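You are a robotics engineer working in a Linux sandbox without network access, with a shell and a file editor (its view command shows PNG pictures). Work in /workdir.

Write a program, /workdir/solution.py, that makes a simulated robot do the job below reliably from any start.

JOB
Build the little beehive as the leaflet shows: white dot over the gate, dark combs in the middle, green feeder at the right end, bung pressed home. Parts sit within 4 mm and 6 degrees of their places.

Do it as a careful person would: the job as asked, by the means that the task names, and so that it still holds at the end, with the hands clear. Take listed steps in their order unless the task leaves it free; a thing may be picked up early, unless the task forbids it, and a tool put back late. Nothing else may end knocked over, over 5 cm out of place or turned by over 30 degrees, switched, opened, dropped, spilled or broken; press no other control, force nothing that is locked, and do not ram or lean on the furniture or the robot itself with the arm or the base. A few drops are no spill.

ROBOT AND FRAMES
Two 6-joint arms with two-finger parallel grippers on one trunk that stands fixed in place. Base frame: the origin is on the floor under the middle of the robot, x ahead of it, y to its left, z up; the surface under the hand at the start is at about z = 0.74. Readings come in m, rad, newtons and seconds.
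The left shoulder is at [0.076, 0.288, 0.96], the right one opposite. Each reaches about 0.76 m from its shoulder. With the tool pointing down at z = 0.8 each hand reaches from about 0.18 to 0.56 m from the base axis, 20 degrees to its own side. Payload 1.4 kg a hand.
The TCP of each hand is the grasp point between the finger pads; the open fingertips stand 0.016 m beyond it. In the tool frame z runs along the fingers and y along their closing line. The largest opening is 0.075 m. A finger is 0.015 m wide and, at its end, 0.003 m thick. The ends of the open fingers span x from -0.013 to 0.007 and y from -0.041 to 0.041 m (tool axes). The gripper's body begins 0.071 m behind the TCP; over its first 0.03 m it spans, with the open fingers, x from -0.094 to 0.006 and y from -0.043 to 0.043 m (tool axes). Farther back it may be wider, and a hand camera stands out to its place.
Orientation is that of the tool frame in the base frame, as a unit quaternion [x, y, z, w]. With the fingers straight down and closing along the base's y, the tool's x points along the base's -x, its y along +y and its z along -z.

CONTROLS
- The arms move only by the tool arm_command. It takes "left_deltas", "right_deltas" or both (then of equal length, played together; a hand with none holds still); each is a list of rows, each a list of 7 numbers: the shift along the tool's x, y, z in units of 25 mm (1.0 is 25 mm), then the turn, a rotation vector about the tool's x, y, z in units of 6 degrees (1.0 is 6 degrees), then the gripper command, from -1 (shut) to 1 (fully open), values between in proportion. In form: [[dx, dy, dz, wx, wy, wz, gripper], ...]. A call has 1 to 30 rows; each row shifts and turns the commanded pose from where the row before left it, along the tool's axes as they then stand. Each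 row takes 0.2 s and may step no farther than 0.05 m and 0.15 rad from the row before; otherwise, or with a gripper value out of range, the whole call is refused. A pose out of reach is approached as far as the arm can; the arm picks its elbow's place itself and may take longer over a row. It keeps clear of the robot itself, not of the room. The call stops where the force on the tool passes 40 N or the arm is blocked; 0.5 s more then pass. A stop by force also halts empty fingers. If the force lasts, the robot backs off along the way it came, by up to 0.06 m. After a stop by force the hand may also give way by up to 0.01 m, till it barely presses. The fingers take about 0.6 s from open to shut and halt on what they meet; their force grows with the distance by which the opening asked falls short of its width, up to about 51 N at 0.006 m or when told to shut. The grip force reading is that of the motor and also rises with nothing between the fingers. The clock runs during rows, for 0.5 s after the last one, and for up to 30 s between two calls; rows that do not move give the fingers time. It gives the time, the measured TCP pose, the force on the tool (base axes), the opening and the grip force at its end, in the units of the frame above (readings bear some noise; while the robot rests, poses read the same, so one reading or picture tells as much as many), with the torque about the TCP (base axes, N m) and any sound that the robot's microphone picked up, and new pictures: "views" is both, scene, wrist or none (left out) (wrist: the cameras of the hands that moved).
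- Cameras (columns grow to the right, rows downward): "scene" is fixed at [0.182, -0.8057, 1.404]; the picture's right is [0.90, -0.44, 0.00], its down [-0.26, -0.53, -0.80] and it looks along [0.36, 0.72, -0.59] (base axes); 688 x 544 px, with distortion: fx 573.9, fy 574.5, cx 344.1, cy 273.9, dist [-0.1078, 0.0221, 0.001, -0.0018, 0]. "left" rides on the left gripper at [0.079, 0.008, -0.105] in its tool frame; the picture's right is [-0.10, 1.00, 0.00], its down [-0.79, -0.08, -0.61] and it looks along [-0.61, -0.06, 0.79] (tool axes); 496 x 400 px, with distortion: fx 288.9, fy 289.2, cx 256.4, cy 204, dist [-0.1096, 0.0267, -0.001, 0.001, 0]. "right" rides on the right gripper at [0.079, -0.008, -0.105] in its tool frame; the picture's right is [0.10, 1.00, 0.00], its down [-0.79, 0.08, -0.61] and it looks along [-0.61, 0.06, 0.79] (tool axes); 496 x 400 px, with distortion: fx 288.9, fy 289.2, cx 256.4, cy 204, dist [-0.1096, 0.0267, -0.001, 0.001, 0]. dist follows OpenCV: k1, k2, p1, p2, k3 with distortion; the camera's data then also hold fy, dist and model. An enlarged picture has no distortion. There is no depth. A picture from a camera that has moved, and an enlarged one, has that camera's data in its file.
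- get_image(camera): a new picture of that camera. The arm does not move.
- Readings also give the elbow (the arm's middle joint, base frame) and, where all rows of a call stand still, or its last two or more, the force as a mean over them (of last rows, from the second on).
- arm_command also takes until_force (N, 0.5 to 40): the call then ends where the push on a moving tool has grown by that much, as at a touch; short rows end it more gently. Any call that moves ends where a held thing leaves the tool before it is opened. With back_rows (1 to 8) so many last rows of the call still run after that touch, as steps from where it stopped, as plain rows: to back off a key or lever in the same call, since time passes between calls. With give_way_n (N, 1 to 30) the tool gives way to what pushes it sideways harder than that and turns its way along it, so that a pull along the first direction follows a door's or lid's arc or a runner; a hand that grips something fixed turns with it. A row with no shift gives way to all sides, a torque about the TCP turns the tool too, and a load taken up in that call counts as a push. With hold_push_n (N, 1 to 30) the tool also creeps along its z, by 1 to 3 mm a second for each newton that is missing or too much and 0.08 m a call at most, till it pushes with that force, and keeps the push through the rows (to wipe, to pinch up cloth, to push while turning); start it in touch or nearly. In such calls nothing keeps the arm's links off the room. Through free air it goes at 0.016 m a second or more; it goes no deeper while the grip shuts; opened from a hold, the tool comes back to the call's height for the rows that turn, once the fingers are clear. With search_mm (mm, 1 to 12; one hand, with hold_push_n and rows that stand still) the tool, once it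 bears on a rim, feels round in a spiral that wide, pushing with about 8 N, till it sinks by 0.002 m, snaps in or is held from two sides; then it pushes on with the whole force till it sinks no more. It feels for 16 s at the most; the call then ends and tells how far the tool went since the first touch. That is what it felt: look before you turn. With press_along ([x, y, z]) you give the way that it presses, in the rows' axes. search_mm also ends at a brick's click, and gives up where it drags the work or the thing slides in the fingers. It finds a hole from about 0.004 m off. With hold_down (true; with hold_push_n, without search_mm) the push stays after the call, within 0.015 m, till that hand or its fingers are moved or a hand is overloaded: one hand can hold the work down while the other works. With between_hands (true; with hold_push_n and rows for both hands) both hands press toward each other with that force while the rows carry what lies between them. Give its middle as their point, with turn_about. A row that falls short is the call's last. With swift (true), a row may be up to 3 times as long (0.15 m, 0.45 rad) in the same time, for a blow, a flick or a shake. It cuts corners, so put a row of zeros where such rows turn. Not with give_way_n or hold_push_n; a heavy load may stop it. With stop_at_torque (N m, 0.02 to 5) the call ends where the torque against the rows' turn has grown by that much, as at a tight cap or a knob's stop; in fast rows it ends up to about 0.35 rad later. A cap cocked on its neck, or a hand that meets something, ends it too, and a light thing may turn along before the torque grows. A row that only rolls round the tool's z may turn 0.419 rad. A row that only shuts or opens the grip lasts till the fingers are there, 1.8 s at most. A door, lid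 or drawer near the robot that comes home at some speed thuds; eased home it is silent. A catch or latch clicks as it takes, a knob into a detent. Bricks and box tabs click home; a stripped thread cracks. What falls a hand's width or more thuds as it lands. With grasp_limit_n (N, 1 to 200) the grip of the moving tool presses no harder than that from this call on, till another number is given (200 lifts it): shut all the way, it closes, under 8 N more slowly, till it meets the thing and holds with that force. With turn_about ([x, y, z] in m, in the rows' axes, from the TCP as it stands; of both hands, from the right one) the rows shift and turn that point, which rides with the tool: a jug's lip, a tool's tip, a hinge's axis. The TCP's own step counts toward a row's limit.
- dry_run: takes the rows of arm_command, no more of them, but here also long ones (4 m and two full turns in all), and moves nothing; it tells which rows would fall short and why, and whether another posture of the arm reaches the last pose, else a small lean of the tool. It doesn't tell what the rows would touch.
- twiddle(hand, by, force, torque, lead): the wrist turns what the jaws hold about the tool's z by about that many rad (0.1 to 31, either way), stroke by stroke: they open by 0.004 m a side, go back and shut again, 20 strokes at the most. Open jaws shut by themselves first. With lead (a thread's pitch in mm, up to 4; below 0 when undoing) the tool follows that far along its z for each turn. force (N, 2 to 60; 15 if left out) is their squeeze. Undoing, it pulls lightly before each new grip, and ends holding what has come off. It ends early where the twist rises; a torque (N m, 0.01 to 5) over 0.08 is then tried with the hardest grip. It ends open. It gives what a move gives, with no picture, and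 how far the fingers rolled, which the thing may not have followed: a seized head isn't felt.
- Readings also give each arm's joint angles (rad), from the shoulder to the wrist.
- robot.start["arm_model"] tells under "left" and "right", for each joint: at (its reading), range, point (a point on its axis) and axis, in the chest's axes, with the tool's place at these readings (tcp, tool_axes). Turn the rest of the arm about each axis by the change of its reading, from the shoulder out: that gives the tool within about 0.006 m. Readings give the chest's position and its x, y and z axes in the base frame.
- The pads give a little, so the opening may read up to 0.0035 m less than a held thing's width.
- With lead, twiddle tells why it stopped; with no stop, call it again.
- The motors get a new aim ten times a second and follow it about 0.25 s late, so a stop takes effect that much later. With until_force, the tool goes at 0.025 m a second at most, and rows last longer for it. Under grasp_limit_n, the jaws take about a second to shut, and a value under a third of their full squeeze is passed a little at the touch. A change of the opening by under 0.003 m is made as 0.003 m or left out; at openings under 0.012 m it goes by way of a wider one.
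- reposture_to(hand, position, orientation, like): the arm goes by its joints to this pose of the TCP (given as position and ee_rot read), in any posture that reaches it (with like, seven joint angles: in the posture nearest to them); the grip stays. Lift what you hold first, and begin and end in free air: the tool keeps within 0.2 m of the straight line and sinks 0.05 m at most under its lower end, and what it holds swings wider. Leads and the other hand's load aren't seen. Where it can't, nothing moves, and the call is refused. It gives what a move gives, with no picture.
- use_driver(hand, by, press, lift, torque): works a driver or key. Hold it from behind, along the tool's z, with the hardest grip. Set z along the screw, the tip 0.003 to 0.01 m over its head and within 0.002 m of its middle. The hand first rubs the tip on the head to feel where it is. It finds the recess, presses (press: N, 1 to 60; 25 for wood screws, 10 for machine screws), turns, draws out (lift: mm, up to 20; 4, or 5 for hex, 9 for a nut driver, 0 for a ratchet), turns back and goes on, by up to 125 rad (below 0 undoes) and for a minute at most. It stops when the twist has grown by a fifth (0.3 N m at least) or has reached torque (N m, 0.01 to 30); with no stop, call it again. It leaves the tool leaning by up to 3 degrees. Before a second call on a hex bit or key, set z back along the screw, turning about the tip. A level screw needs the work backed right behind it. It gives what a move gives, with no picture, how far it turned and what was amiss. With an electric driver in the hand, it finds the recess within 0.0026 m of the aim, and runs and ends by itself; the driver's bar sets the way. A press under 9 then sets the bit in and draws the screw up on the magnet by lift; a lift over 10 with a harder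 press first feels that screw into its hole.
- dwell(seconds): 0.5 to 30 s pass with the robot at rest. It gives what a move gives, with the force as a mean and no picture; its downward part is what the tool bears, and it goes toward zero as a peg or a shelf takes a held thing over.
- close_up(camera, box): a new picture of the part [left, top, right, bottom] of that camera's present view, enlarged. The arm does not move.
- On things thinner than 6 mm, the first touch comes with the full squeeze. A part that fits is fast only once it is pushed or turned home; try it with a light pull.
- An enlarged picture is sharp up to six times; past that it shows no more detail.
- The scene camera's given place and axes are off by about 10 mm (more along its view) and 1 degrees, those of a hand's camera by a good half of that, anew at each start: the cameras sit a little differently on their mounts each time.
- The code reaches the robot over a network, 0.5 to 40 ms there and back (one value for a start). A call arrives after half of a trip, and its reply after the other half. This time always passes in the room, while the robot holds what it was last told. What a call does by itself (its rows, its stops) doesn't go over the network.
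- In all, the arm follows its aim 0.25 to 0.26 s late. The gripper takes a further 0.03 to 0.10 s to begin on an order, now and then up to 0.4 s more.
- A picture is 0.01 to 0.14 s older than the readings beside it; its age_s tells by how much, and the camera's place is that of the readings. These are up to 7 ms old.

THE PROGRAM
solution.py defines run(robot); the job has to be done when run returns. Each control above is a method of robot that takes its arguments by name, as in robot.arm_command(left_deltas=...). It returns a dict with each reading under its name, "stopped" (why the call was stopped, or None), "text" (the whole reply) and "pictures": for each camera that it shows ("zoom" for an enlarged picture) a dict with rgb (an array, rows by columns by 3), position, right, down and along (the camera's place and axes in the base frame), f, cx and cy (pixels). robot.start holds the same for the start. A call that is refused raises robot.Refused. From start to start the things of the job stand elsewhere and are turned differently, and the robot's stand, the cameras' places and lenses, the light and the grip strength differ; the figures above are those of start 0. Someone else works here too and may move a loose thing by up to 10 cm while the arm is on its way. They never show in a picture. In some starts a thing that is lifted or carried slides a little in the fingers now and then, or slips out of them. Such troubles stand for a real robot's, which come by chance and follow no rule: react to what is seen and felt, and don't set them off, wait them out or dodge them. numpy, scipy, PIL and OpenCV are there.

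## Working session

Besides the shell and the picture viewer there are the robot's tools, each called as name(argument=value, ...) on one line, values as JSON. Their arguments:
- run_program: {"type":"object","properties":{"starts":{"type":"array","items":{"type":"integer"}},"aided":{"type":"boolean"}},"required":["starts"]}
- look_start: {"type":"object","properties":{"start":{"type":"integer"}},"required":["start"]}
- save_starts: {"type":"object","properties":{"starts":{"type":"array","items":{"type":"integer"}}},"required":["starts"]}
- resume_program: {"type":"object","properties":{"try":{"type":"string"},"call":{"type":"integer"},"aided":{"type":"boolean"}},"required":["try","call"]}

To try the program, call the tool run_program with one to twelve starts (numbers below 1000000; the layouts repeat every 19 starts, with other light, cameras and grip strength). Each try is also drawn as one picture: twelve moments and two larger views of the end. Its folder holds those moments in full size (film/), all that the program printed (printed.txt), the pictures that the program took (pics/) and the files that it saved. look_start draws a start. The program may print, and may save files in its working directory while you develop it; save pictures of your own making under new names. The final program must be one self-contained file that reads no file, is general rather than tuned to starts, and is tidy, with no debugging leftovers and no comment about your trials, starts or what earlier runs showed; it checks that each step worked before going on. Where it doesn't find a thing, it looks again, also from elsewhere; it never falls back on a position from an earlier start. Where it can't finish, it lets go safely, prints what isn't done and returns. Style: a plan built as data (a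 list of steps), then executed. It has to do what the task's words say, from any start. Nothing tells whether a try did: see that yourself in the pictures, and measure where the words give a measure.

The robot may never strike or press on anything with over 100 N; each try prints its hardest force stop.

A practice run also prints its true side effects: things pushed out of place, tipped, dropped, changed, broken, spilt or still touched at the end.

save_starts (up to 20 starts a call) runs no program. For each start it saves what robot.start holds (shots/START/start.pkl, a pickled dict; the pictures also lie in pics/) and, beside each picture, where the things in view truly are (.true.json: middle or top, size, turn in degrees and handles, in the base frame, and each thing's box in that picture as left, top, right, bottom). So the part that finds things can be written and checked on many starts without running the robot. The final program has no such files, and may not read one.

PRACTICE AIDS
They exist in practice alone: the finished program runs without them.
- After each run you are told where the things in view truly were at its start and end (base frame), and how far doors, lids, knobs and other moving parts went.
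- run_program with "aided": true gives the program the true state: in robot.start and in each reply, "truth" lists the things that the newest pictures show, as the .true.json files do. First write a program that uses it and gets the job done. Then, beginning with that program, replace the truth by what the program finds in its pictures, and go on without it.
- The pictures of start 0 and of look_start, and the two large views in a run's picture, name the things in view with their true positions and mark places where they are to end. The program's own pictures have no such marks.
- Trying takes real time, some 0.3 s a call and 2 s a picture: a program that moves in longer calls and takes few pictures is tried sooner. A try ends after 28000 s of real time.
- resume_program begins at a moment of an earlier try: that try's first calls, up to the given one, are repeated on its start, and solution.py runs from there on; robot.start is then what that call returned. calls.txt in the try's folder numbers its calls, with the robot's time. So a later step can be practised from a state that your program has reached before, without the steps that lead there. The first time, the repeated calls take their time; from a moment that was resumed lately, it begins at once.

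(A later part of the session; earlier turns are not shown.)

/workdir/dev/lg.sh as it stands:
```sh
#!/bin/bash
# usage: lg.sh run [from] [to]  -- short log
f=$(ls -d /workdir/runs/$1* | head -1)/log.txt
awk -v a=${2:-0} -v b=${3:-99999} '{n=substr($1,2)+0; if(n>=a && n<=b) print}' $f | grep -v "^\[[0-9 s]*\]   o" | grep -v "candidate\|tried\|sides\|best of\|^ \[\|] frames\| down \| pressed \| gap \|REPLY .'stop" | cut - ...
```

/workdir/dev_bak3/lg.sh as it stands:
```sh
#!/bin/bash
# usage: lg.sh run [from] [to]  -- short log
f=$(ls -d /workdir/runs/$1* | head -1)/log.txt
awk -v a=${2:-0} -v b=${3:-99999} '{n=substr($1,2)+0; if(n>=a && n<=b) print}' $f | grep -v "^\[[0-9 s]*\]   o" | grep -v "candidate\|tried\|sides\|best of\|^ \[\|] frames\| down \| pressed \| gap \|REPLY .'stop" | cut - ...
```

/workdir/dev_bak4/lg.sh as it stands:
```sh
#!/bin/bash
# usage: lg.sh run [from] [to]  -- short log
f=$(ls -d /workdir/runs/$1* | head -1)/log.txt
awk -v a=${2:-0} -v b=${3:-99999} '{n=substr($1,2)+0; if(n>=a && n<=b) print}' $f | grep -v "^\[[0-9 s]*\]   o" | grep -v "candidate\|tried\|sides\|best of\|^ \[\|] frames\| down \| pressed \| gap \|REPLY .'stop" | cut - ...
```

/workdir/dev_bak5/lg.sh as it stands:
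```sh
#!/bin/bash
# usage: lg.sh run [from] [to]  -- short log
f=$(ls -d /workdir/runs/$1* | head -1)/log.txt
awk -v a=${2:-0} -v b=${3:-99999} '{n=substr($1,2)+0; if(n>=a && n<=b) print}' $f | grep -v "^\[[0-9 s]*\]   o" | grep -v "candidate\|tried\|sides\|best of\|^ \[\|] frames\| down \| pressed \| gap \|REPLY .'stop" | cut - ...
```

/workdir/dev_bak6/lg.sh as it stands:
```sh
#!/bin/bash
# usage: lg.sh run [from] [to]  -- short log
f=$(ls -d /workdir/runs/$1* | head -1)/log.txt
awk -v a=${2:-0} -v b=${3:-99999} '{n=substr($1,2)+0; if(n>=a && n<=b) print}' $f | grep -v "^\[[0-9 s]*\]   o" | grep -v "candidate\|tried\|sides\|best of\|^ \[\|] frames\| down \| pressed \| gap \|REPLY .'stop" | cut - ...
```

run_program(starts=[62,143,119,157,117,105,106,134,109,145], aided=true)

```text
start 62: the program ran to its end; ended at 118 s after 46 calls; force stops 0; side effects: none; picture: runs/027_start62/film.png
truly, at the start (base frame, m): hive floor middle [0.615, 0.051, 0.758], turned -88.0 degrees; entrance gate middle [0.426, 0.059, 0.765], turned -83.0 degrees; hive box middle [0.61, 0.371, 0.795], turned -83.0 degrees; foundation frame middle [0.422, -0.15, 0.797], turned -96.0 degrees; foundation frame middle [0.409, -0.272, 0.797], turned -96.0 degrees; comb frame middle [0.418, -0.191, 0.797], turned -96.0 degrees; comb frame middle [0.4, -0.354, 0.797], turned -96.0 degrees; foundation frame middle [0.405, -0.313, 0.797], turned -96.0 degrees; frame feeder middle [0.413, -0.232, 0.797], turned -96.0 degrees; crown board middle [0.415, 0.339, 0.752], turned -94.0 degrees; hive roof middle [0.657, -0.375, 0.785], turned 124.0 degrees; cork bung middle [0.431, -0.026, 0.755], turned -151.0 degrees; gate block middle [0.426, 0.059, 0.748], turned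 -83.0 degrees; frame rack middle [0.411, -0.252, 0.789], turned -96.0 degrees
truly, at the end (base frame, m): hive floor middle [0.615, 0.051, 0.758], turned -88.0 degrees; entrance gate middle [0.426, 0.059, 0.765], turned -83.0 degrees; hive box middle [0.61, 0.371, 0.795], turned -83.0 degrees; foundation frame middle [0.422, -0.15, 0.797], turned -96.0 degrees; foundation frame middle [0.409, -0.272, 0.797], turned -96.0 degrees; comb frame middle [0.418, -0.191, 0.797], turned -96.0 degrees; comb frame middle [0.4, -0.354, 0.797], turned -96.0 degrees; foundation frame middle [0.405, -0.313, 0.797], turned -96.0 degrees; frame feeder middle [0.413, -0.232, 0.797], turned -96.0 degrees; crown board middle [0.415, 0.339, 0.752], turned -94.0 degrees; hive roof middle [0.657, -0.375, 0.785], turned 124.0 degrees; cork bung middle [0.431, -0.026, 0.755], turned -151.0 degrees; gate block middle [0.426, 0.059, 0.748], turned -83.0 degrees; frame rack middle [0.411, -0.252, 0.789], turned -96.0 degrees

start 143: the program ran to its end; ended at 149 s after 43 calls; force stops 0; side effects: none; picture: runs/027_start143/film.png
truly, at the start (base frame, m): hive floor middle [0.558, 0.176, 0.758], turned -94.0 degrees; entrance gate middle [0.341, 0.191, 0.765], turned -104.0 degrees; hive box middle [0.605, 0.484, 0.795], turned -88.0 degrees; foundation frame middle [0.377, -0.035, 0.797], turned -96.0 degrees; foundation frame middle [0.365, -0.158, 0.797], turned -96.0 degrees; comb frame middle [0.373, -0.076, 0.797], turned -96.0 degrees; comb frame middle [0.357, -0.239, 0.797], turned -96.0 degrees; foundation frame middle [0.361, -0.199, 0.797], turned -96.0 degrees; frame feeder middle [0.369, -0.117, 0.797], turned -96.0 degrees; crown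 board middle [0.375, 0.568, 0.752], turned -96.0 degrees; hive roof middle [0.591, -0.152, 0.785], turned -99.0 degrees; cork bung middle [0.394, 0.048, 0.755], turned 107.0 degrees; gate block middle [0.341, 0.191, 0.748], turned -104.0 degrees; frame rack middle [0.367, -0.137, 0.789], turned -96.0 degrees
truly, at the end (base frame, m): hive floor middle [0.558, 0.176, 0.758], turned -94.0 degrees; entrance gate middle [0.341, 0.191, 0.765], turned -104.0 degrees; hive box middle [0.605, 0.484, 0.795], turned -88.0 degrees; foundation frame middle [0.377, -0.035, 0.797], turned -96.0 degrees; foundation frame middle [0.365, -0.158, 0.797], turned -96.0 degrees; comb frame middle [0.373, -0.076, 0.797], turned -96.0 degrees; comb frame middle [0.357, -0.239, 0.797], turned -96.0 degrees; foundation frame middle [0.361, -0.199, 0.797], turned -96.0 degrees; frame feeder middle [0.369, -0.117, 0.797], turned -96.0 degrees; crown board middle [0.375, 0.568, 0.752], turned -96.0 degrees; hive roof middle [0.591, -0.152, 0.785], turned -99.0 degrees; cork bung middle [0.394, 0.048, 0.755], turned 107.0 degrees; frame rack middle [0.367, -0.137, 0.789], turned -96.0 degrees; gate block middle [0.341, 0.191, 0.748], turned -104.0 degrees

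start 119: the program ran to its end; ended at 91 s after 39 calls; force stops 0; side effects: none; picture: runs/027_start119/film.png
truly, at the start (base frame, m): hive floor middle [0.615, 0.051, 0.758], turned -88.0 degrees; entrance gate middle [0.426, 0.059, 0.765], turned -83.0 degrees; hive box middle [0.61, 0.371, 0.795], turned -83.0 degrees; foundation frame middle [0.422, -0.15, 0.797], turned -96.0 degrees; foundation frame middle [0.409, -0.272, 0.797], turned -96.0 degrees; comb frame middle [0.418, -0.191, 0.797], turned -96.0 degrees; comb frame middle [0.4, -0.354, 0.797], turned -96.0 degrees; foundation frame middle [0.405, -0.313, 0.797], turned -96.0 degrees; frame feeder middle [0.413, -0.232, 0.797], turned -96.0 degrees; crown board middle [0.415, 0.339, 0.752], turned -94.0 degrees; hive roof middle [0.657, -0.375, 0.785], turned 124.0 degrees; cork bung middle [0.431, -0.026, 0.755], turned -151.0 degrees; gate block middle [0.426, 0.059, 0.748], turned -83.0 degrees; frame rack middle [0.411, -0.252, 0.789], turned -96.0 degrees
truly, at the end (base frame, m): hive floor middle [0.615, 0.051, 0.758], turned -88.0 degrees; entrance gate middle [0.426, 0.059, 0.765], turned -83.0 degrees; hive box middle [0.61, 0.371, 0.795], turned -83.0 degrees; foundation frame middle [0.422, -0.15, 0.797], turned -96.0 degrees; foundation frame middle [0.409, -0.272, 0.797], turned -96.0 degrees; comb frame middle [0.418, -0.191, 0.797], turned -96.0 degrees; comb frame middle [0.4, -0.354, 0.797], turned -96.0 degrees; foundation frame middle [0.405, -0.313, 0.797], turned -96.0 degrees; frame feeder middle [0.413, -0.232, 0.797], turned -96.0 degrees; crown board middle [0.415, 0.339, 0.752], turned -94.0 degrees; hive roof middle [0.657, -0.375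, 0.785], turned 124.0 degrees; cork bung middle [0.431, -0.026, 0.755], turned -151.0 degrees; gate block middle [0.426, 0.059, 0.748], turned -83.0 degrees; frame rack middle [0.411, -0.252, 0.789], turned -96.0 degrees

start 157: the program ran to its end; ended at 129 s after 37 calls; force stops 0; side effects: none; picture: runs/027_start157/film.png
truly, at the start (base frame, m): hive floor middle [0.615, 0.052, 0.758], turned -88.0 degrees; entrance gate middle [0.426, 0.059, 0.765], turned -83.0 degrees; hive box middle [0.61, 0.371, 0.795], turned -83.0 degrees; foundation frame middle [0.422, -0.15, 0.797], turned -96.0 degrees; foundation frame middle [0.409, -0.272, 0.797], turned -96.0 degrees; comb frame middle [0.418, -0.191, 0.797], turned -96.0 degrees; comb frame middle [0.4, -0.354, 0.797], turned -96.0 degrees; foundation frame middle [0.405, -0.313, 0.797], turned -96.0 degrees; frame feeder middle [0.414, -0.232, 0.797], turned -96.0 degrees; crown board middle [0.415, 0.339, 0.752], turned -94.0 degrees; hive roof middle [0.658, -0.375, 0.785], turned 124.0 degrees; cork bung middle [0.431, -0.026, 0.755], turned -151.0 degrees; gate block middle [0.426, 0.059, 0.748], turned -83.0 degrees; frame rack middle [0.411, -0.252, 0.789], turned -96.0 degrees
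truly, at the end (base frame, m): hive floor middle [0.615, 0.052, 0.758], turned -88.0 degrees; entrance gate middle [0.426, 0.059, 0.765], turned -83.0 degrees; hive box middle [0.61, 0.371, 0.795], turned -83.0 degrees; foundation frame middle [0.422, -0.15, 0.797], turned -96.0 degrees; foundation frame middle [0.409, -0.272, 0.797], turned -96.0 degrees; comb frame middle [0.418, -0.191, 0.797], turned -96.0 degrees; comb frame middle [0.4, -0.354, 0.797], turned -96.0 degrees; foundation frame middle [0.405, -0.313, 0.797], turned -96.0 degrees; frame feeder middle [0.414, -0.232, 0.797], turned -96.0 degrees; crown board middle [0.415, 0.339, 0.752], turned -94.0 degrees; hive roof middle [0.658, -0.375, 0.785], turned 124.0 degrees; cork bung middle [0.431, -0.026, 0.755], turned -151.0 degrees; gate block middle [0.426, 0.059, 0.748], turned -83.0 degrees; frame rack middle [0.411, -0.252, 0.789], turned -96.0 degrees

start 117: the program ran to its end; ended at 101 s after 39 calls; force stops 0; side effects: none; picture: runs/027_start117/film.png
truly, at the start (base frame, m): hive floor middle [0.652, 0.007, 0.758], turned -95.0 degrees; entrance gate middle [0.479, 0.104, 0.765], turned -86.0 degrees; hive box middle [0.699, 0.39, 0.795], turned 89.0 degrees; foundation frame middle [0.451, -0.131, 0.797], turned -90.0 degrees; foundation frame middle [0.45, -0.254, 0.797], turned -90.0 degrees; comb frame middle [0.45, -0.172, 0.797], turned -90.0 degrees; comb frame middle [0.449, -0.336, 0.797], turned -90.0 degrees; foundation frame middle [0.449, -0.295, 0.797], turned -90.0 degrees; frame feeder middle [0.45, -0.213, 0.797], turned -90.0 degrees; crown board middle [0.505, 0.386, 0.752], turned -103.0 degrees; hive roof middle [0.819, -0.305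, 0.785], turned -2.0 degrees; cork bung middle [0.402, -0.002, 0.755], turned -118.0 degrees; gate block middle [0.479, 0.104, 0.748], turned -86.0 degrees; frame rack middle [0.45, -0.233, 0.789], turned -90.0 degrees
truly, at the end (base frame, m): hive floor middle [0.652, 0.007, 0.758], turned -95.0 degrees; entrance gate middle [0.479, 0.104, 0.765], turned -86.0 degrees; hive box middle [0.699, 0.39, 0.795], turned 89.0 degrees; foundation frame middle [0.451, -0.131, 0.797], turned -90.0 degrees; foundation frame middle [0.45, -0.254, 0.797], turned -90.0 degrees; comb frame middle [0.45, -0.172, 0.797], turned -90.0 degrees; comb frame middle [0.449, -0.336, 0.797], turned -90.0 degrees; foundation frame middle [0.449, -0.295, 0.797], turned -90.0 degrees; frame feeder middle [0.45, -0.213, 0.797], turned -90.0 degrees; crown board middle [0.505, 0.386, 0.752], turned -103.0 degrees; hive roof middle [0.819, -0.305, 0.785], turned -2.0 degrees; cork bung middle [0.402, -0.002, 0.755], turned -118.0 degrees; frame rack middle [0.45, -0.233, 0.789], turned -90.0 degrees; gate block middle [0.479, 0.104, 0.748], turned -86.0 degrees

start 105: the program ran to its end; ended at 86 s after 30 calls; force stops 0; side effects: none; picture: runs/027_start105/film.png
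truly, at the start (base frame, m): hive floor middle [0.558, 0.176, 0.758], turned -94.0 degrees; entrance gate middle [0.341, 0.191, 0.765], turned -104.0 degrees; hive box middle [0.605, 0.484, 0.795], turned -88.0 degrees; foundation frame middle [0.377, -0.035, 0.797], turned -96.0 degrees; foundation frame middle [0.365, -0.158, 0.797], turned -96.0 degrees; comb frame middle [0.373, -0.076, 0.797], turned -96.0 degrees; comb frame middle [0.358, -0.239, 0.797], turned -96.0 degrees; foundation frame middle [0.362, -0.198, 0.797], turned -96.0 degrees; frame feeder middle [0.369, -0.117, 0.797], turned -96.0 degrees; crown board middle [0.375, 0.568, 0.752], turned -96.0 degrees; hive roof middle [0.591, -0.151, 0.785], turned -99.0 degrees; cork bung middle [0.394, 0.049, 0.755], turned 107.0 degrees; gate block middle [0.341, 0.191, 0.748], turned -104.0 degrees; frame rack middle [0.367, -0.137, 0.789], turned -96.0 degrees
truly, at the end (base frame, m): hive floor middle [0.558, 0.176, 0.758], turned -94.0 degrees; entrance gate middle [0.341, 0.191, 0.765], turned -104.0 degrees; hive box middle [0.605, 0.484, 0.795], turned -88.0 degrees; foundation frame middle [0.377, -0.035, 0.797], turned -96.0 degrees; foundation frame middle [0.365, -0.158, 0.797], turned -96.0 degrees; comb frame middle [0.373, -0.076, 0.797], turned -96.0 degrees; comb frame middle [0.358, -0.239, 0.797], turned -96.0 degrees; foundation frame middle [0.362, -0.198, 0.797], turned -96.0 degrees; frame feeder middle [0.369, -0.117, 0.797], turned -96.0 degrees; crown board middle [0.375, 0.568, 0.752], turned -96.0 degrees; hive roof middle [0.591, -0.151, 0.785], turned -99.0 degrees; cork bung middle [0.394, 0.049, 0.755], turned 107.0 degrees; frame rack middle [0.367, -0.137,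 0.789], turned -96.0 degrees; gate block middle [0.341, 0.191, 0.748], turned -104.0 degrees

start 106: the program ran to its end; ended at 82 s after 30 calls; force stops 0; side effects: none; picture: runs/027_start106/film.png
truly, at the start (base frame, m): hive floor middle [0.55, 0.019, 0.758], turned -89.0 degrees; entrance gate middle [0.382, -0.042, 0.765], turned -91.0 degrees; hive box middle [0.599, 0.364, 0.795], turned 15.0 degrees; foundation frame middle [0.377, -0.199, 0.797], turned -92.0 degrees; foundation frame middle [0.373, -0.322, 0.797], turned -92.0 degrees; comb frame middle [0.375, -0.24, 0.797], turned -92.0 degrees; comb frame middle [0.37, -0.404, 0.797], turned -92.0 degrees; foundation frame middle [0.371, -0.363, 0.797], turned -92.0 degrees; frame feeder middle [0.374, -0.281, 0.797], turned -92.0 degrees; crown board middle [0.363, 0.295, 0.752], turned -94.0 degrees; hive roof middle [0.607, -0.288, 0.785], turned -78.0 degrees; cork bung middle [0.297, -0.013, 0.755], turned 93.0 degrees; frame rack middle [0.373, -0.302, 0.789], turned -92.0 degrees; gate block middle [0.382, -0.042, 0.748], turned -91.0 degrees
truly, at the end (base frame, m): hive floor middle [0.55, 0.019, 0.758], turned -89.0 degrees; entrance gate middle [0.382, -0.042, 0.765], turned -91.0 degrees; hive box middle [0.599, 0.364, 0.795], turned 15.0 degrees; foundation frame middle [0.377, -0.199, 0.797], turned -92.0 degrees; foundation frame middle [0.373, -0.322, 0.797], turned -92.0 degrees; comb frame middle [0.375, -0.24, 0.797], turned -92.0 degrees; comb frame middle [0.37, -0.404, 0.797], turned -92.0 degrees; foundation frame middle [0.371, -0.363, 0.797], turned -92.0 degrees; frame feeder middle [0.374, -0.281, 0.797], turned -92.0 degrees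; crown board middle [0.363, 0.295, 0.752], turned -94.0 degrees; hive roof middle [0.607, -0.288, 0.785], turned -78.0 degrees; cork bung middle [0.297, -0.013, 0.755], turned 93.0 degrees; gate block middle [0.382, -0.042, 0.748], turned -91.0 degrees; frame rack middle [0.373, -0.302, 0.789], turned -92.0 degrees

start 134: the program ran to its end; ended at 150 s after 41 calls; force stops 0; side effects: none; picture: runs/027_start134/film.png
truly, at the start (base frame, m): hive floor middle [0.567, -0.016, 0.758], turned 9.0 degrees; entrance gate middle [0.359, 0.118, 0.765], turned -87.0 degrees; hive box middle [0.586, 0.338, 0.795], turned 88.0 degrees; foundation frame middle [0.362, -0.202, 0.797], turned -88.0 degrees; foundation frame middle [0.366, -0.325, 0.797], turned -88.0 degrees; comb frame middle [0.363, -0.243, 0.797], turned -88.0 degrees; comb frame middle [0.369, -0.407, 0.797], turned -88.0 degrees; foundation frame middle [0.368, -0.366, 0.797], turned -88.0 degrees; frame feeder middle [0.365, -0.284, 0.797], turned -88.0 degrees; crown board middle [0.396, 0.323, 0.752], turned -88.0 degrees; hive roof middle [0.582, -0.344, 0.785], turned -79.0 degrees; cork bung middle [0.353, -0.035, 0.755], turned 42.0 degrees; gate block middle [0.359, 0.118, 0.748], turned -87.0 degrees; frame rack middle [0.365, -0.305, 0.789], turned -88.0 degrees
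truly, at the end (base frame, m): hive floor middle [0.567, -0.016, 0.758], turned 9.0 degrees; entrance gate middle [0.359, 0.118, 0.765], turned -87.0 degrees; hive box middle [0.586, 0.338, 0.795], turned 88.0 degrees; foundation frame middle [0.362, -0.202, 0.797], turned -88.0 degrees; foundation frame middle [0.366, -0.325, 0.797], turned -88.0 degrees; comb frame middle [0.363, -0.243, 0.797], turned -88.0 degrees; comb frame middle [0.369, -0.407, 0.797], turned -88.0 degrees; foundation frame middle [0.368, -0.366, 0.797], turned -88.0 degrees; frame feeder middle [0.365, -0.284, 0.797], turned -88.0 degrees; crown board middle [0.396, 0.323, 0.752], turned -88.0 degrees; hive roof middle [0.582, -0.344, 0.785], turned -79.0 degrees; cork bung middle [0.353, -0.035, 0.755], turned 42.0 degrees; gate block middle [0.359, 0.118, 0.748], turned -87.0 degrees; frame rack middle [0.365, -0.305, 0.789], turned -88.0 degrees

start 109: the program ran to its end; ended at 101 s after 36 calls; force stops 0; side effects: none; picture: runs/027_start109/film.png
truly, at the start (base frame, m): hive floor middle [0.547, 0.054, 0.758], turned -86.0 degrees; entrance gate middle [0.374, 0.077, 0.765], turned -97.0 degrees; hive box middle [0.611, 0.351, 0.795], turned -92.0 degrees; foundation frame middle [0.371, -0.185, 0.797], turned -86.0 degrees; foundation frame middle [0.379, -0.308, 0.797], turned -86.0 degrees; comb frame middle [0.374, -0.226, 0.797], turned -86.0 degrees; comb frame middle [0.385, -0.39, 0.797], turned -86.0 degrees; foundation frame middle [0.382, -0.349, 0.797], turned -86.0 degrees; frame feeder middle [0.376, -0.267, 0.797], turned -86.0 degrees; crown board middle [0.41, 0.417, 0.752], turned 81.0 degrees; hive roof middle [0.571,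 -0.274, 0.785], turned -89.0 degrees; cork bung middle [0.299, 0.032, 0.755], turned -84.0 degrees; frame rack middle [0.378, -0.287, 0.789], turned -86.0 degrees; gate block middle [0.374, 0.077, 0.748], turned -97.0 degrees
truly, at the end (base frame, m): hive floor middle [0.547, 0.054, 0.758], turned -86.0 degrees; entrance gate middle [0.374, 0.077, 0.765], turned -97.0 degrees; hive box middle [0.611, 0.351, 0.795], turned -92.0 degrees; foundation frame middle [0.371, -0.185, 0.797], turned -86.0 degrees; foundation frame middle [0.379, -0.308, 0.797], turned -86.0 degrees; comb frame middle [0.374, -0.226, 0.797], turned -86.0 degrees; comb frame middle [0.385, -0.39, 0.797], turned -86.0 degrees; foundation frame middle [0.382, -0.349, 0.797], turned -86.0 degrees; frame feeder middle [0.376, -0.267, 0.797], turned -86.0 degrees; crown board middle [0.41, 0.417, 0.752], turned 81.0 degrees; hive roof middle [0.571, -0.274, 0.785], turned -89.0 degrees; cork bung middle [0.299, 0.032, 0.755], turned -84.0 degrees; gate block middle [0.374, 0.077, 0.748], turned -97.0 degrees; frame rack middle [0.378, -0.287, 0.789], turned -86.0 degrees

start 145: the program ran to its end; ended at 78 s after 29 calls; force stops 0; side effects: none; picture: runs/027_start145/film.png
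truly, at the start (base frame, m): hive floor middle [0.657, 0.002, 0.758], turned 87.0 degrees; entrance gate middle [0.478, -0.002, 0.765], turned -72.0 degrees; hive box middle [0.688, 0.391, 0.795], turned -110.0 degrees; foundation frame middle [0.484, -0.221, 0.797], turned -92.0 degrees; foundation frame middle [0.48, -0.344, 0.797], turned -92.0 degrees; comb frame middle [0.482, -0.262, 0.797], turned -92.0 degrees; comb frame middle [0.477, -0.426, 0.797], turned -92.0 degrees; foundation frame middle [0.478, -0.385, 0.797], turned -92.0 degrees; frame feeder middle [0.481, -0.303, 0.797], turned -92.0 degrees; crown board middle [0.473, 0.335, 0.752], turned -84.0 degrees; hive roof middle [0.737, -0.389, 0.785], turned -57.0 degrees; cork bung middle [0.424, -0.147, 0.755], turned 13.0 degrees; gate block middle [0.478, -0.002, 0.748], turned -72.0 degrees; frame rack middle [0.48, -0.324, 0.789], turned -92.0 degrees
truly, at the end (base frame, m): hive floor middle [0.657, 0.002, 0.758], turned 87.0 degrees; entrance gate middle [0.478, -0.002, 0.765], turned -72.0 degrees; hive box middle [0.688, 0.391, 0.795], turned -110.0 degrees; foundation frame middle [0.484, -0.221, 0.797], turned -92.0 degrees; foundation frame middle [0.48, -0.344, 0.797], turned -92.0 degrees; comb frame middle [0.482, -0.262, 0.797], turned -92.0 degrees; comb frame middle [0.477, -0.426, 0.797], turned -92.0 degrees; foundation frame middle [0.478, -0.385, 0.797], turned -92.0 degrees; frame feeder middle [0.481, -0.303, 0.797], turned -92.0 degrees; crown board middle [0.473, 0.335, 0.752], turned -84.0 degrees; hive roof middle [0.737, -0.389, 0.785], turned -57.0 degrees; cork bung middle [0.424, -0.147, 0.755], turned 13.0 degrees; gate block middle [0.478, -0.002, 0.748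], turned -72.0 degrees; frame rack middle [0.48, -0.324, 0.789], turned -92.0 degrees
```

```bash
cd /workdir/runs; for d in 027*; do echo $d; grep -h "FOUND\|MISHAP\|Error" $d/log.txt | cut -c1-260; done; ./../dev/lg.sh 027_start62 | head -3; grep -v "candidate\|best of\|sides\|^ \[" 027_start143/log.txt | cut -c1-200 | head -60
```

```text
027_start105
[30 86s 79] FOUND  box 1,0[12] roo 2,0 rac 2,1 com 2,1 fou 2,1 fou 2,1 fee 2,0 com 2,1 fou 2,1 flo 1,-0[80] cro 1,0 gat 0,0 gat 0,0 bun 1,0 scene [  0.9  -8.  -16.1  -0.8  -1.1   0.2]
    if s.short: raise SystemError
SystemError
027_start106
[30 82s 113] FOUND  box 1,0[13] roo 1,-1 rac 1,0 com 2,0 fou 1,0 fou 2,0 fee 2,-0 com 1,0 fou 2,0 flo 1,-0[76] cro 1,0 gat 1,-0 gat 1,-0 bun 1,8 scene [-4.  -5.3  6.6 -1.2  0.7  0.9]
    if s.short: raise SystemError
SystemError
027_start109
[36 101s 129] FOUND  box 1,-1[23] rac 0,-0 com 1,-0 fou 1,-0 fou 1,-0 fee 2,-0 com 1,-0 fou 1,-0 roo 1,0 flo 2,0[71] cro 2,-0 gat 0,0 gat 0,0 bun 1,-8 scene [  1.5 -10.7 -12.6  -0.1   0.5  -0.1]
    if s.short: raise SystemError
SystemError
027_start117
[39 100s 107] FOUND  box 3,0[15] cro 2,-1 gat 2,-1 gat 2,-1 rac 0,-1 com 1,-1 fou 1,-1 fou 1,-1 fee 1,-1 com 1,-0 fou 1,-1 flo 2,-1[16] bun 1,-10 roo 2,-0 scene [-7.3 -6.9 -5.8 -0.8  0.5  0.2]
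    if s.short: raise SystemError
SystemError
027_start119
[39 91s 132] FOUND  box 2,-1[17] roo 2,0 rac 1,-0 com 2,-0 fou 2,-0 fou 2,-0 fee 2,-0 com 1,-0 fou 2,-0 cro 2,0 flo 2,-1[20] gat 1,-0 gat 1,-0 bun 1,8 scene [-2.9  0.7 -1.9  0.2  0.4  0.3]
    if s.short: raise SystemError
SystemError
027_start134
[41 150s 139] FOUND  box 1,0[15] roo 2,-0 rac 2,0 com 2,0 fou 2,0 fou 2,0 fee 2,0 com 2,0 fou 2,0 flo 1,1[67] cro 1,1 bun 1,9 gat 1,1 gat 1,1 scene [ 5.6  1.7 -5.   1.1  1.1 -0.3]
    if s.short: raise SystemError
SystemError
027_start143
[43 149s 140] FOUND  box 2,-0[18] flo 2,-0[56] cro 2,0 roo 2,-0 rac 2,0 fou 42,0 fou 2,1 fee 42,0 com 42,1 com 2,1 fou 2,0 bun 1,5 gat 1,-0 gat 1,-0 scene [ 4.7 -4.  17.6 -0.8 -0.8  0.5]
    if s.short: raise SystemError
SystemError
027_start145
[29 78s 86] FOUND  box 0,-180[13] roo 1,-0 rac 1,0 com 2,-0 fou 2,0 fou 2,0 fee 2,0 com 1,0 fou 2,0 flo 0,0[80] cro 1,0 gat 1,-1 gat 1,-1 bun 1,1 scene [ -1.8 -14.9  18.9   0.   -0.2  -0.3]
    if s.short: raise SystemError
SystemError
027_start157
[37 129s 147] FOUND  box 3,-1[15] roo 4,-0 flo 4,-1[59] cro 3,0 rac 3,-0 com 3,-0 fou 4,-0 fou 4,-0 fee 3,-0 com 3,-0 fou 3,-0 gat 3,-0 gat 2,-0 bun 2,-9 scene [-4.8  1.9 -8.  -1.  -0.1 -0.5]
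    if s.short: raise SystemError
SystemError
027_start62
[46 118s 116] FOUND  rac 3,-1 com 3,-0 fou 3,-0 fou 3,-1 fee 2,-1 com 3,-1 fou 2,-1 box 2,-1[13] roo 4,-0 flo 1,-1[19] gat 1,-0 gat 1,-0 bun 1,1 cro 1,-0 scene [0. 0. 0. 0. 0. 0.]
    if s.short: raise SystemError
SystemError
[46 118s 116] FOUND  rac 3,-1 com 3,-0 fou 3,-0 fou 3,-1 fee 2,-1 com 3,-1 fou 2,-1 box 2,-1[13] roo 4,-0 flo 1,-1[19] gat 1,-0 gat 1,-0 bun 1,1 cro 1
[46 118s 116] Traceback (most recent call last):
  File "/workdir/dev/lab.py", line 99, in go
[5 18s 23] tried box (591,461,765,-88) 0.49 0.85
[5 18s 23]   o0  box[-7.5  2.6  0.  -0.  -0.  -0. ] 
[6 18s 25] tried roof (636,-172,741,113) 0.28 0.12
[7 18s 27] tried leaflet (826,256,744,-88) 0.33 0.77
[7 18s 27]   o1  leaf[  6.9 -11.2   0.2  -0.   -0.1  -0.4] 
[8 18s 31] tried rack (419,298,735,175) 0.28 0.17
[9 18s 32] tried rack (416,285,737,176) 0.32 0.17
[10 18s 38] tried floor (534,168,735,-95) 0.61 0.78
[10 18s 38]   o2  scen[ 0.1  0.4  2.3  0.1  0.1 -0. ] floo[ 5.2  3.  -0.2 -0.   0.1 -0.1] 
[11 18s 41] tried crown board (353,565,742,83) 0.76 0.93
[11 18s 42]   o3  
[15 44s 60]   o4  left[-0.6  1.7 -1.  -2.4  0.7 -0.9] box[-8.9 24.4  0.1  0.  -0.   0.7] leaf[-11.   27.9   0.   -0.   -0.    0.7] floo[-10.8  27.5  -0.2  -0.   -0.    0.7] crow[  9.2 -22.3   0.   -0.
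[15 44s 61] tried roof (591,-152,738,81) 0.65 0.92
[15 44s 62]   o5  roof[-2.1 -0.8 -0.1 -0.   0.  -0.1] 
[15 44s 63] tried rack (366,-137,740,84) 0.56 0.81
[15 44s 63] frames ['foundation', 'foundation', 'feeder', 'comb', 'comb', 'foundation'] [[0.1 0.1 5.7 5.7 5.7 1.1]
[15 44s 63]   o6 com:0.0/15/0.3 BAD comb
[15 44s 63]   o7  
[15 44s 65] tried bung (395,46,737,16) 0.76 0.83
[15 44s 65]   o8  
[21 70s 81]   o9 flo:0.6/44/0.4 fee:0.2/22/0.3 com:0.0/32/0.2 righ[-0.1 -2.1 -1.7 -0.   0.1 -1.1] comb[ 4.1 -1.3  0.4  0.   0.8 -0.1] BAD feeder comb
[21 70s 81]   o10  righ[-0.1 -2.  -1.7  0.   0.1 -1. ] 
[23 78s 88]   o11  
[23 78s 91] tried gate block (343,191,741,75) 0.53 0.72
[23 78s 91]   o12  
[27 89s 99]   o13  scen[ 1.3  1.1  2.8  0.  -0.   0. ] rack[ 2.7  1.1 -0.  -0.   0.   0. ] 
[30 101s 107]   o15  left[-1.6 -1.4  1.1  0.1  0.3  0. ] roof[ 0.3  2.  -0.  -0.  -0.   0. ] leaf[-1.1 -2.   0.2 -0.  -0.   0. ] floo[-0.2 -2.  -0.1 -0.  -0.   0. ] crow[0.3 2.1 0.  0.  0.  0. ] 
[32 107s 111]   o16 fee:0.1/13/0.3 com:0.0/20/0.2 left[ 1.4 -0.9 -1.2 -0.2 -0.2 -0.2] roof[-0.6 -2.5 -0.1  0.   0.   0.1] rack[-3.1 -3.4 -0.1  0.  -0.   0.3] BAD comb
[32 107s 112]   o17  left[ 1.4 -0.9 -1.2 -0.1 -0.2 -0.2] roof[-0.6 -2.5 -0.1  0.   0.   0.1] rack[-3.1 -3.4 -0.1  0.  -0.   0.3] 
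[34 113s 116]   o18 fou:0.1/17/0.2 fee:0.2/20/0.4 com:0.0/37/0.1 BAD foundation feeder comb
[34 113s 116]   o19  
[39 137s 132]   o20  
[41 143s 136]   o21 flo:0.5/49/0.4 fee:0.2/22/0.4 com:0.1/44/0.2 BAD feeder comb
[41 143s 136]   o22 flo:0.5/49/0.4 
[43 149s 140]   o23  bung[ 0.4  0.2 -0.1 -0.   0.  -1.8] 
[43 149s 140] FOUND  box 2,-0[18] flo 2,-0[56] cro 2,0 roo 2,-0 rac 2,0 fou 42,0 fou 2,1 fee 42,0 com 42,1 com 2,1 fou 2,0 bun 1,5 gat 1,-0 gat 1,-0 scene [ 4.7 -4.  17.6 -0.8 -0.8  0.5]
[43 149s 140] Traceback (most recent call last):
  File "/workdir/dev/lab.py", line 99, in go
    c.build(); c.finish(); c.say('END',[s.name for s in c.steps if not c.done(s)])
    ~~~~~~~^^
  File "/workdir/dev/s8_job.py", line 380, in build
    self.note("calibrated")  #dev
    ~~~~~~~~~^^^^^^^^^^^^^^
  File "/workdir/dev/lab.py", line 44, in note
    if s.short: raise SystemError
                ^^^^^^^^^^^^^^^^^
SystemError

[43 149s 140] robot calls took 105
```

```bash
cd /workdir; ls; ls dev; wc -l dev/s*.py; cat solution.py
```

```text
dev
dev_bak1
dev_bak2
dev_bak3
dev_bak4
dev_bak5
dev_bak6
lay.py
pics
runs
shots
solution.py
start0
__pycache__
build.py
dv.py
ed.py
ex9.py
fake.py
fitkin.py
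lab.py
lg.sh
meas.py
models0.py
modfit.py
old_see.py
s1_kin.py
s2_shape.py
s3_see.py
s4_arm.py
s5_find.py
s6_plan.py
s7_cell.py
s8_job.py
sh.py
sheet.py
sm.sh
sr.py
st.py
t1.py
t10.py
t11.py
t12.py
t13.py
t14.py
t15.py
t16.py
t17.py
t18.py
t19.py
t2.py
t20.py
t21.py
t22.py
t23.py
t24.py
t25.py
t26.py
t27.py
t28.py
t29.py
t3.py
t30.py
t31.py
t32.py
t33.py
t34.py
t35.py
t36.py
t4.py
t40.py
t41.py
t42.py
t43.py
t44.py
t45.py
t46.py
t47.py
t48.py
t49.py
t5.py
t50.py
t51.py
t52.py
t6.py
t7.py
t8.py
t9.py
tr.py
xlib.py
   168 dev/s1_kin.py
   181 dev/s2_shape.py
   381 dev/s3_see.py
   330 dev/s4_arm.py
   127 dev/s5_find.py
   455 dev/s6_plan.py
   316 dev/s7_cell.py
   422 dev/s8_job.py
     7 dev/sh.py
    14 dev/sheet.py
     8 dev/sr.py
    16 dev/st.py
  2425 total
import sys; sys.path.insert(0,'/workdir/dev')
from lab import *
def run(robot):
    Lab.short=True
    go(robot)
```

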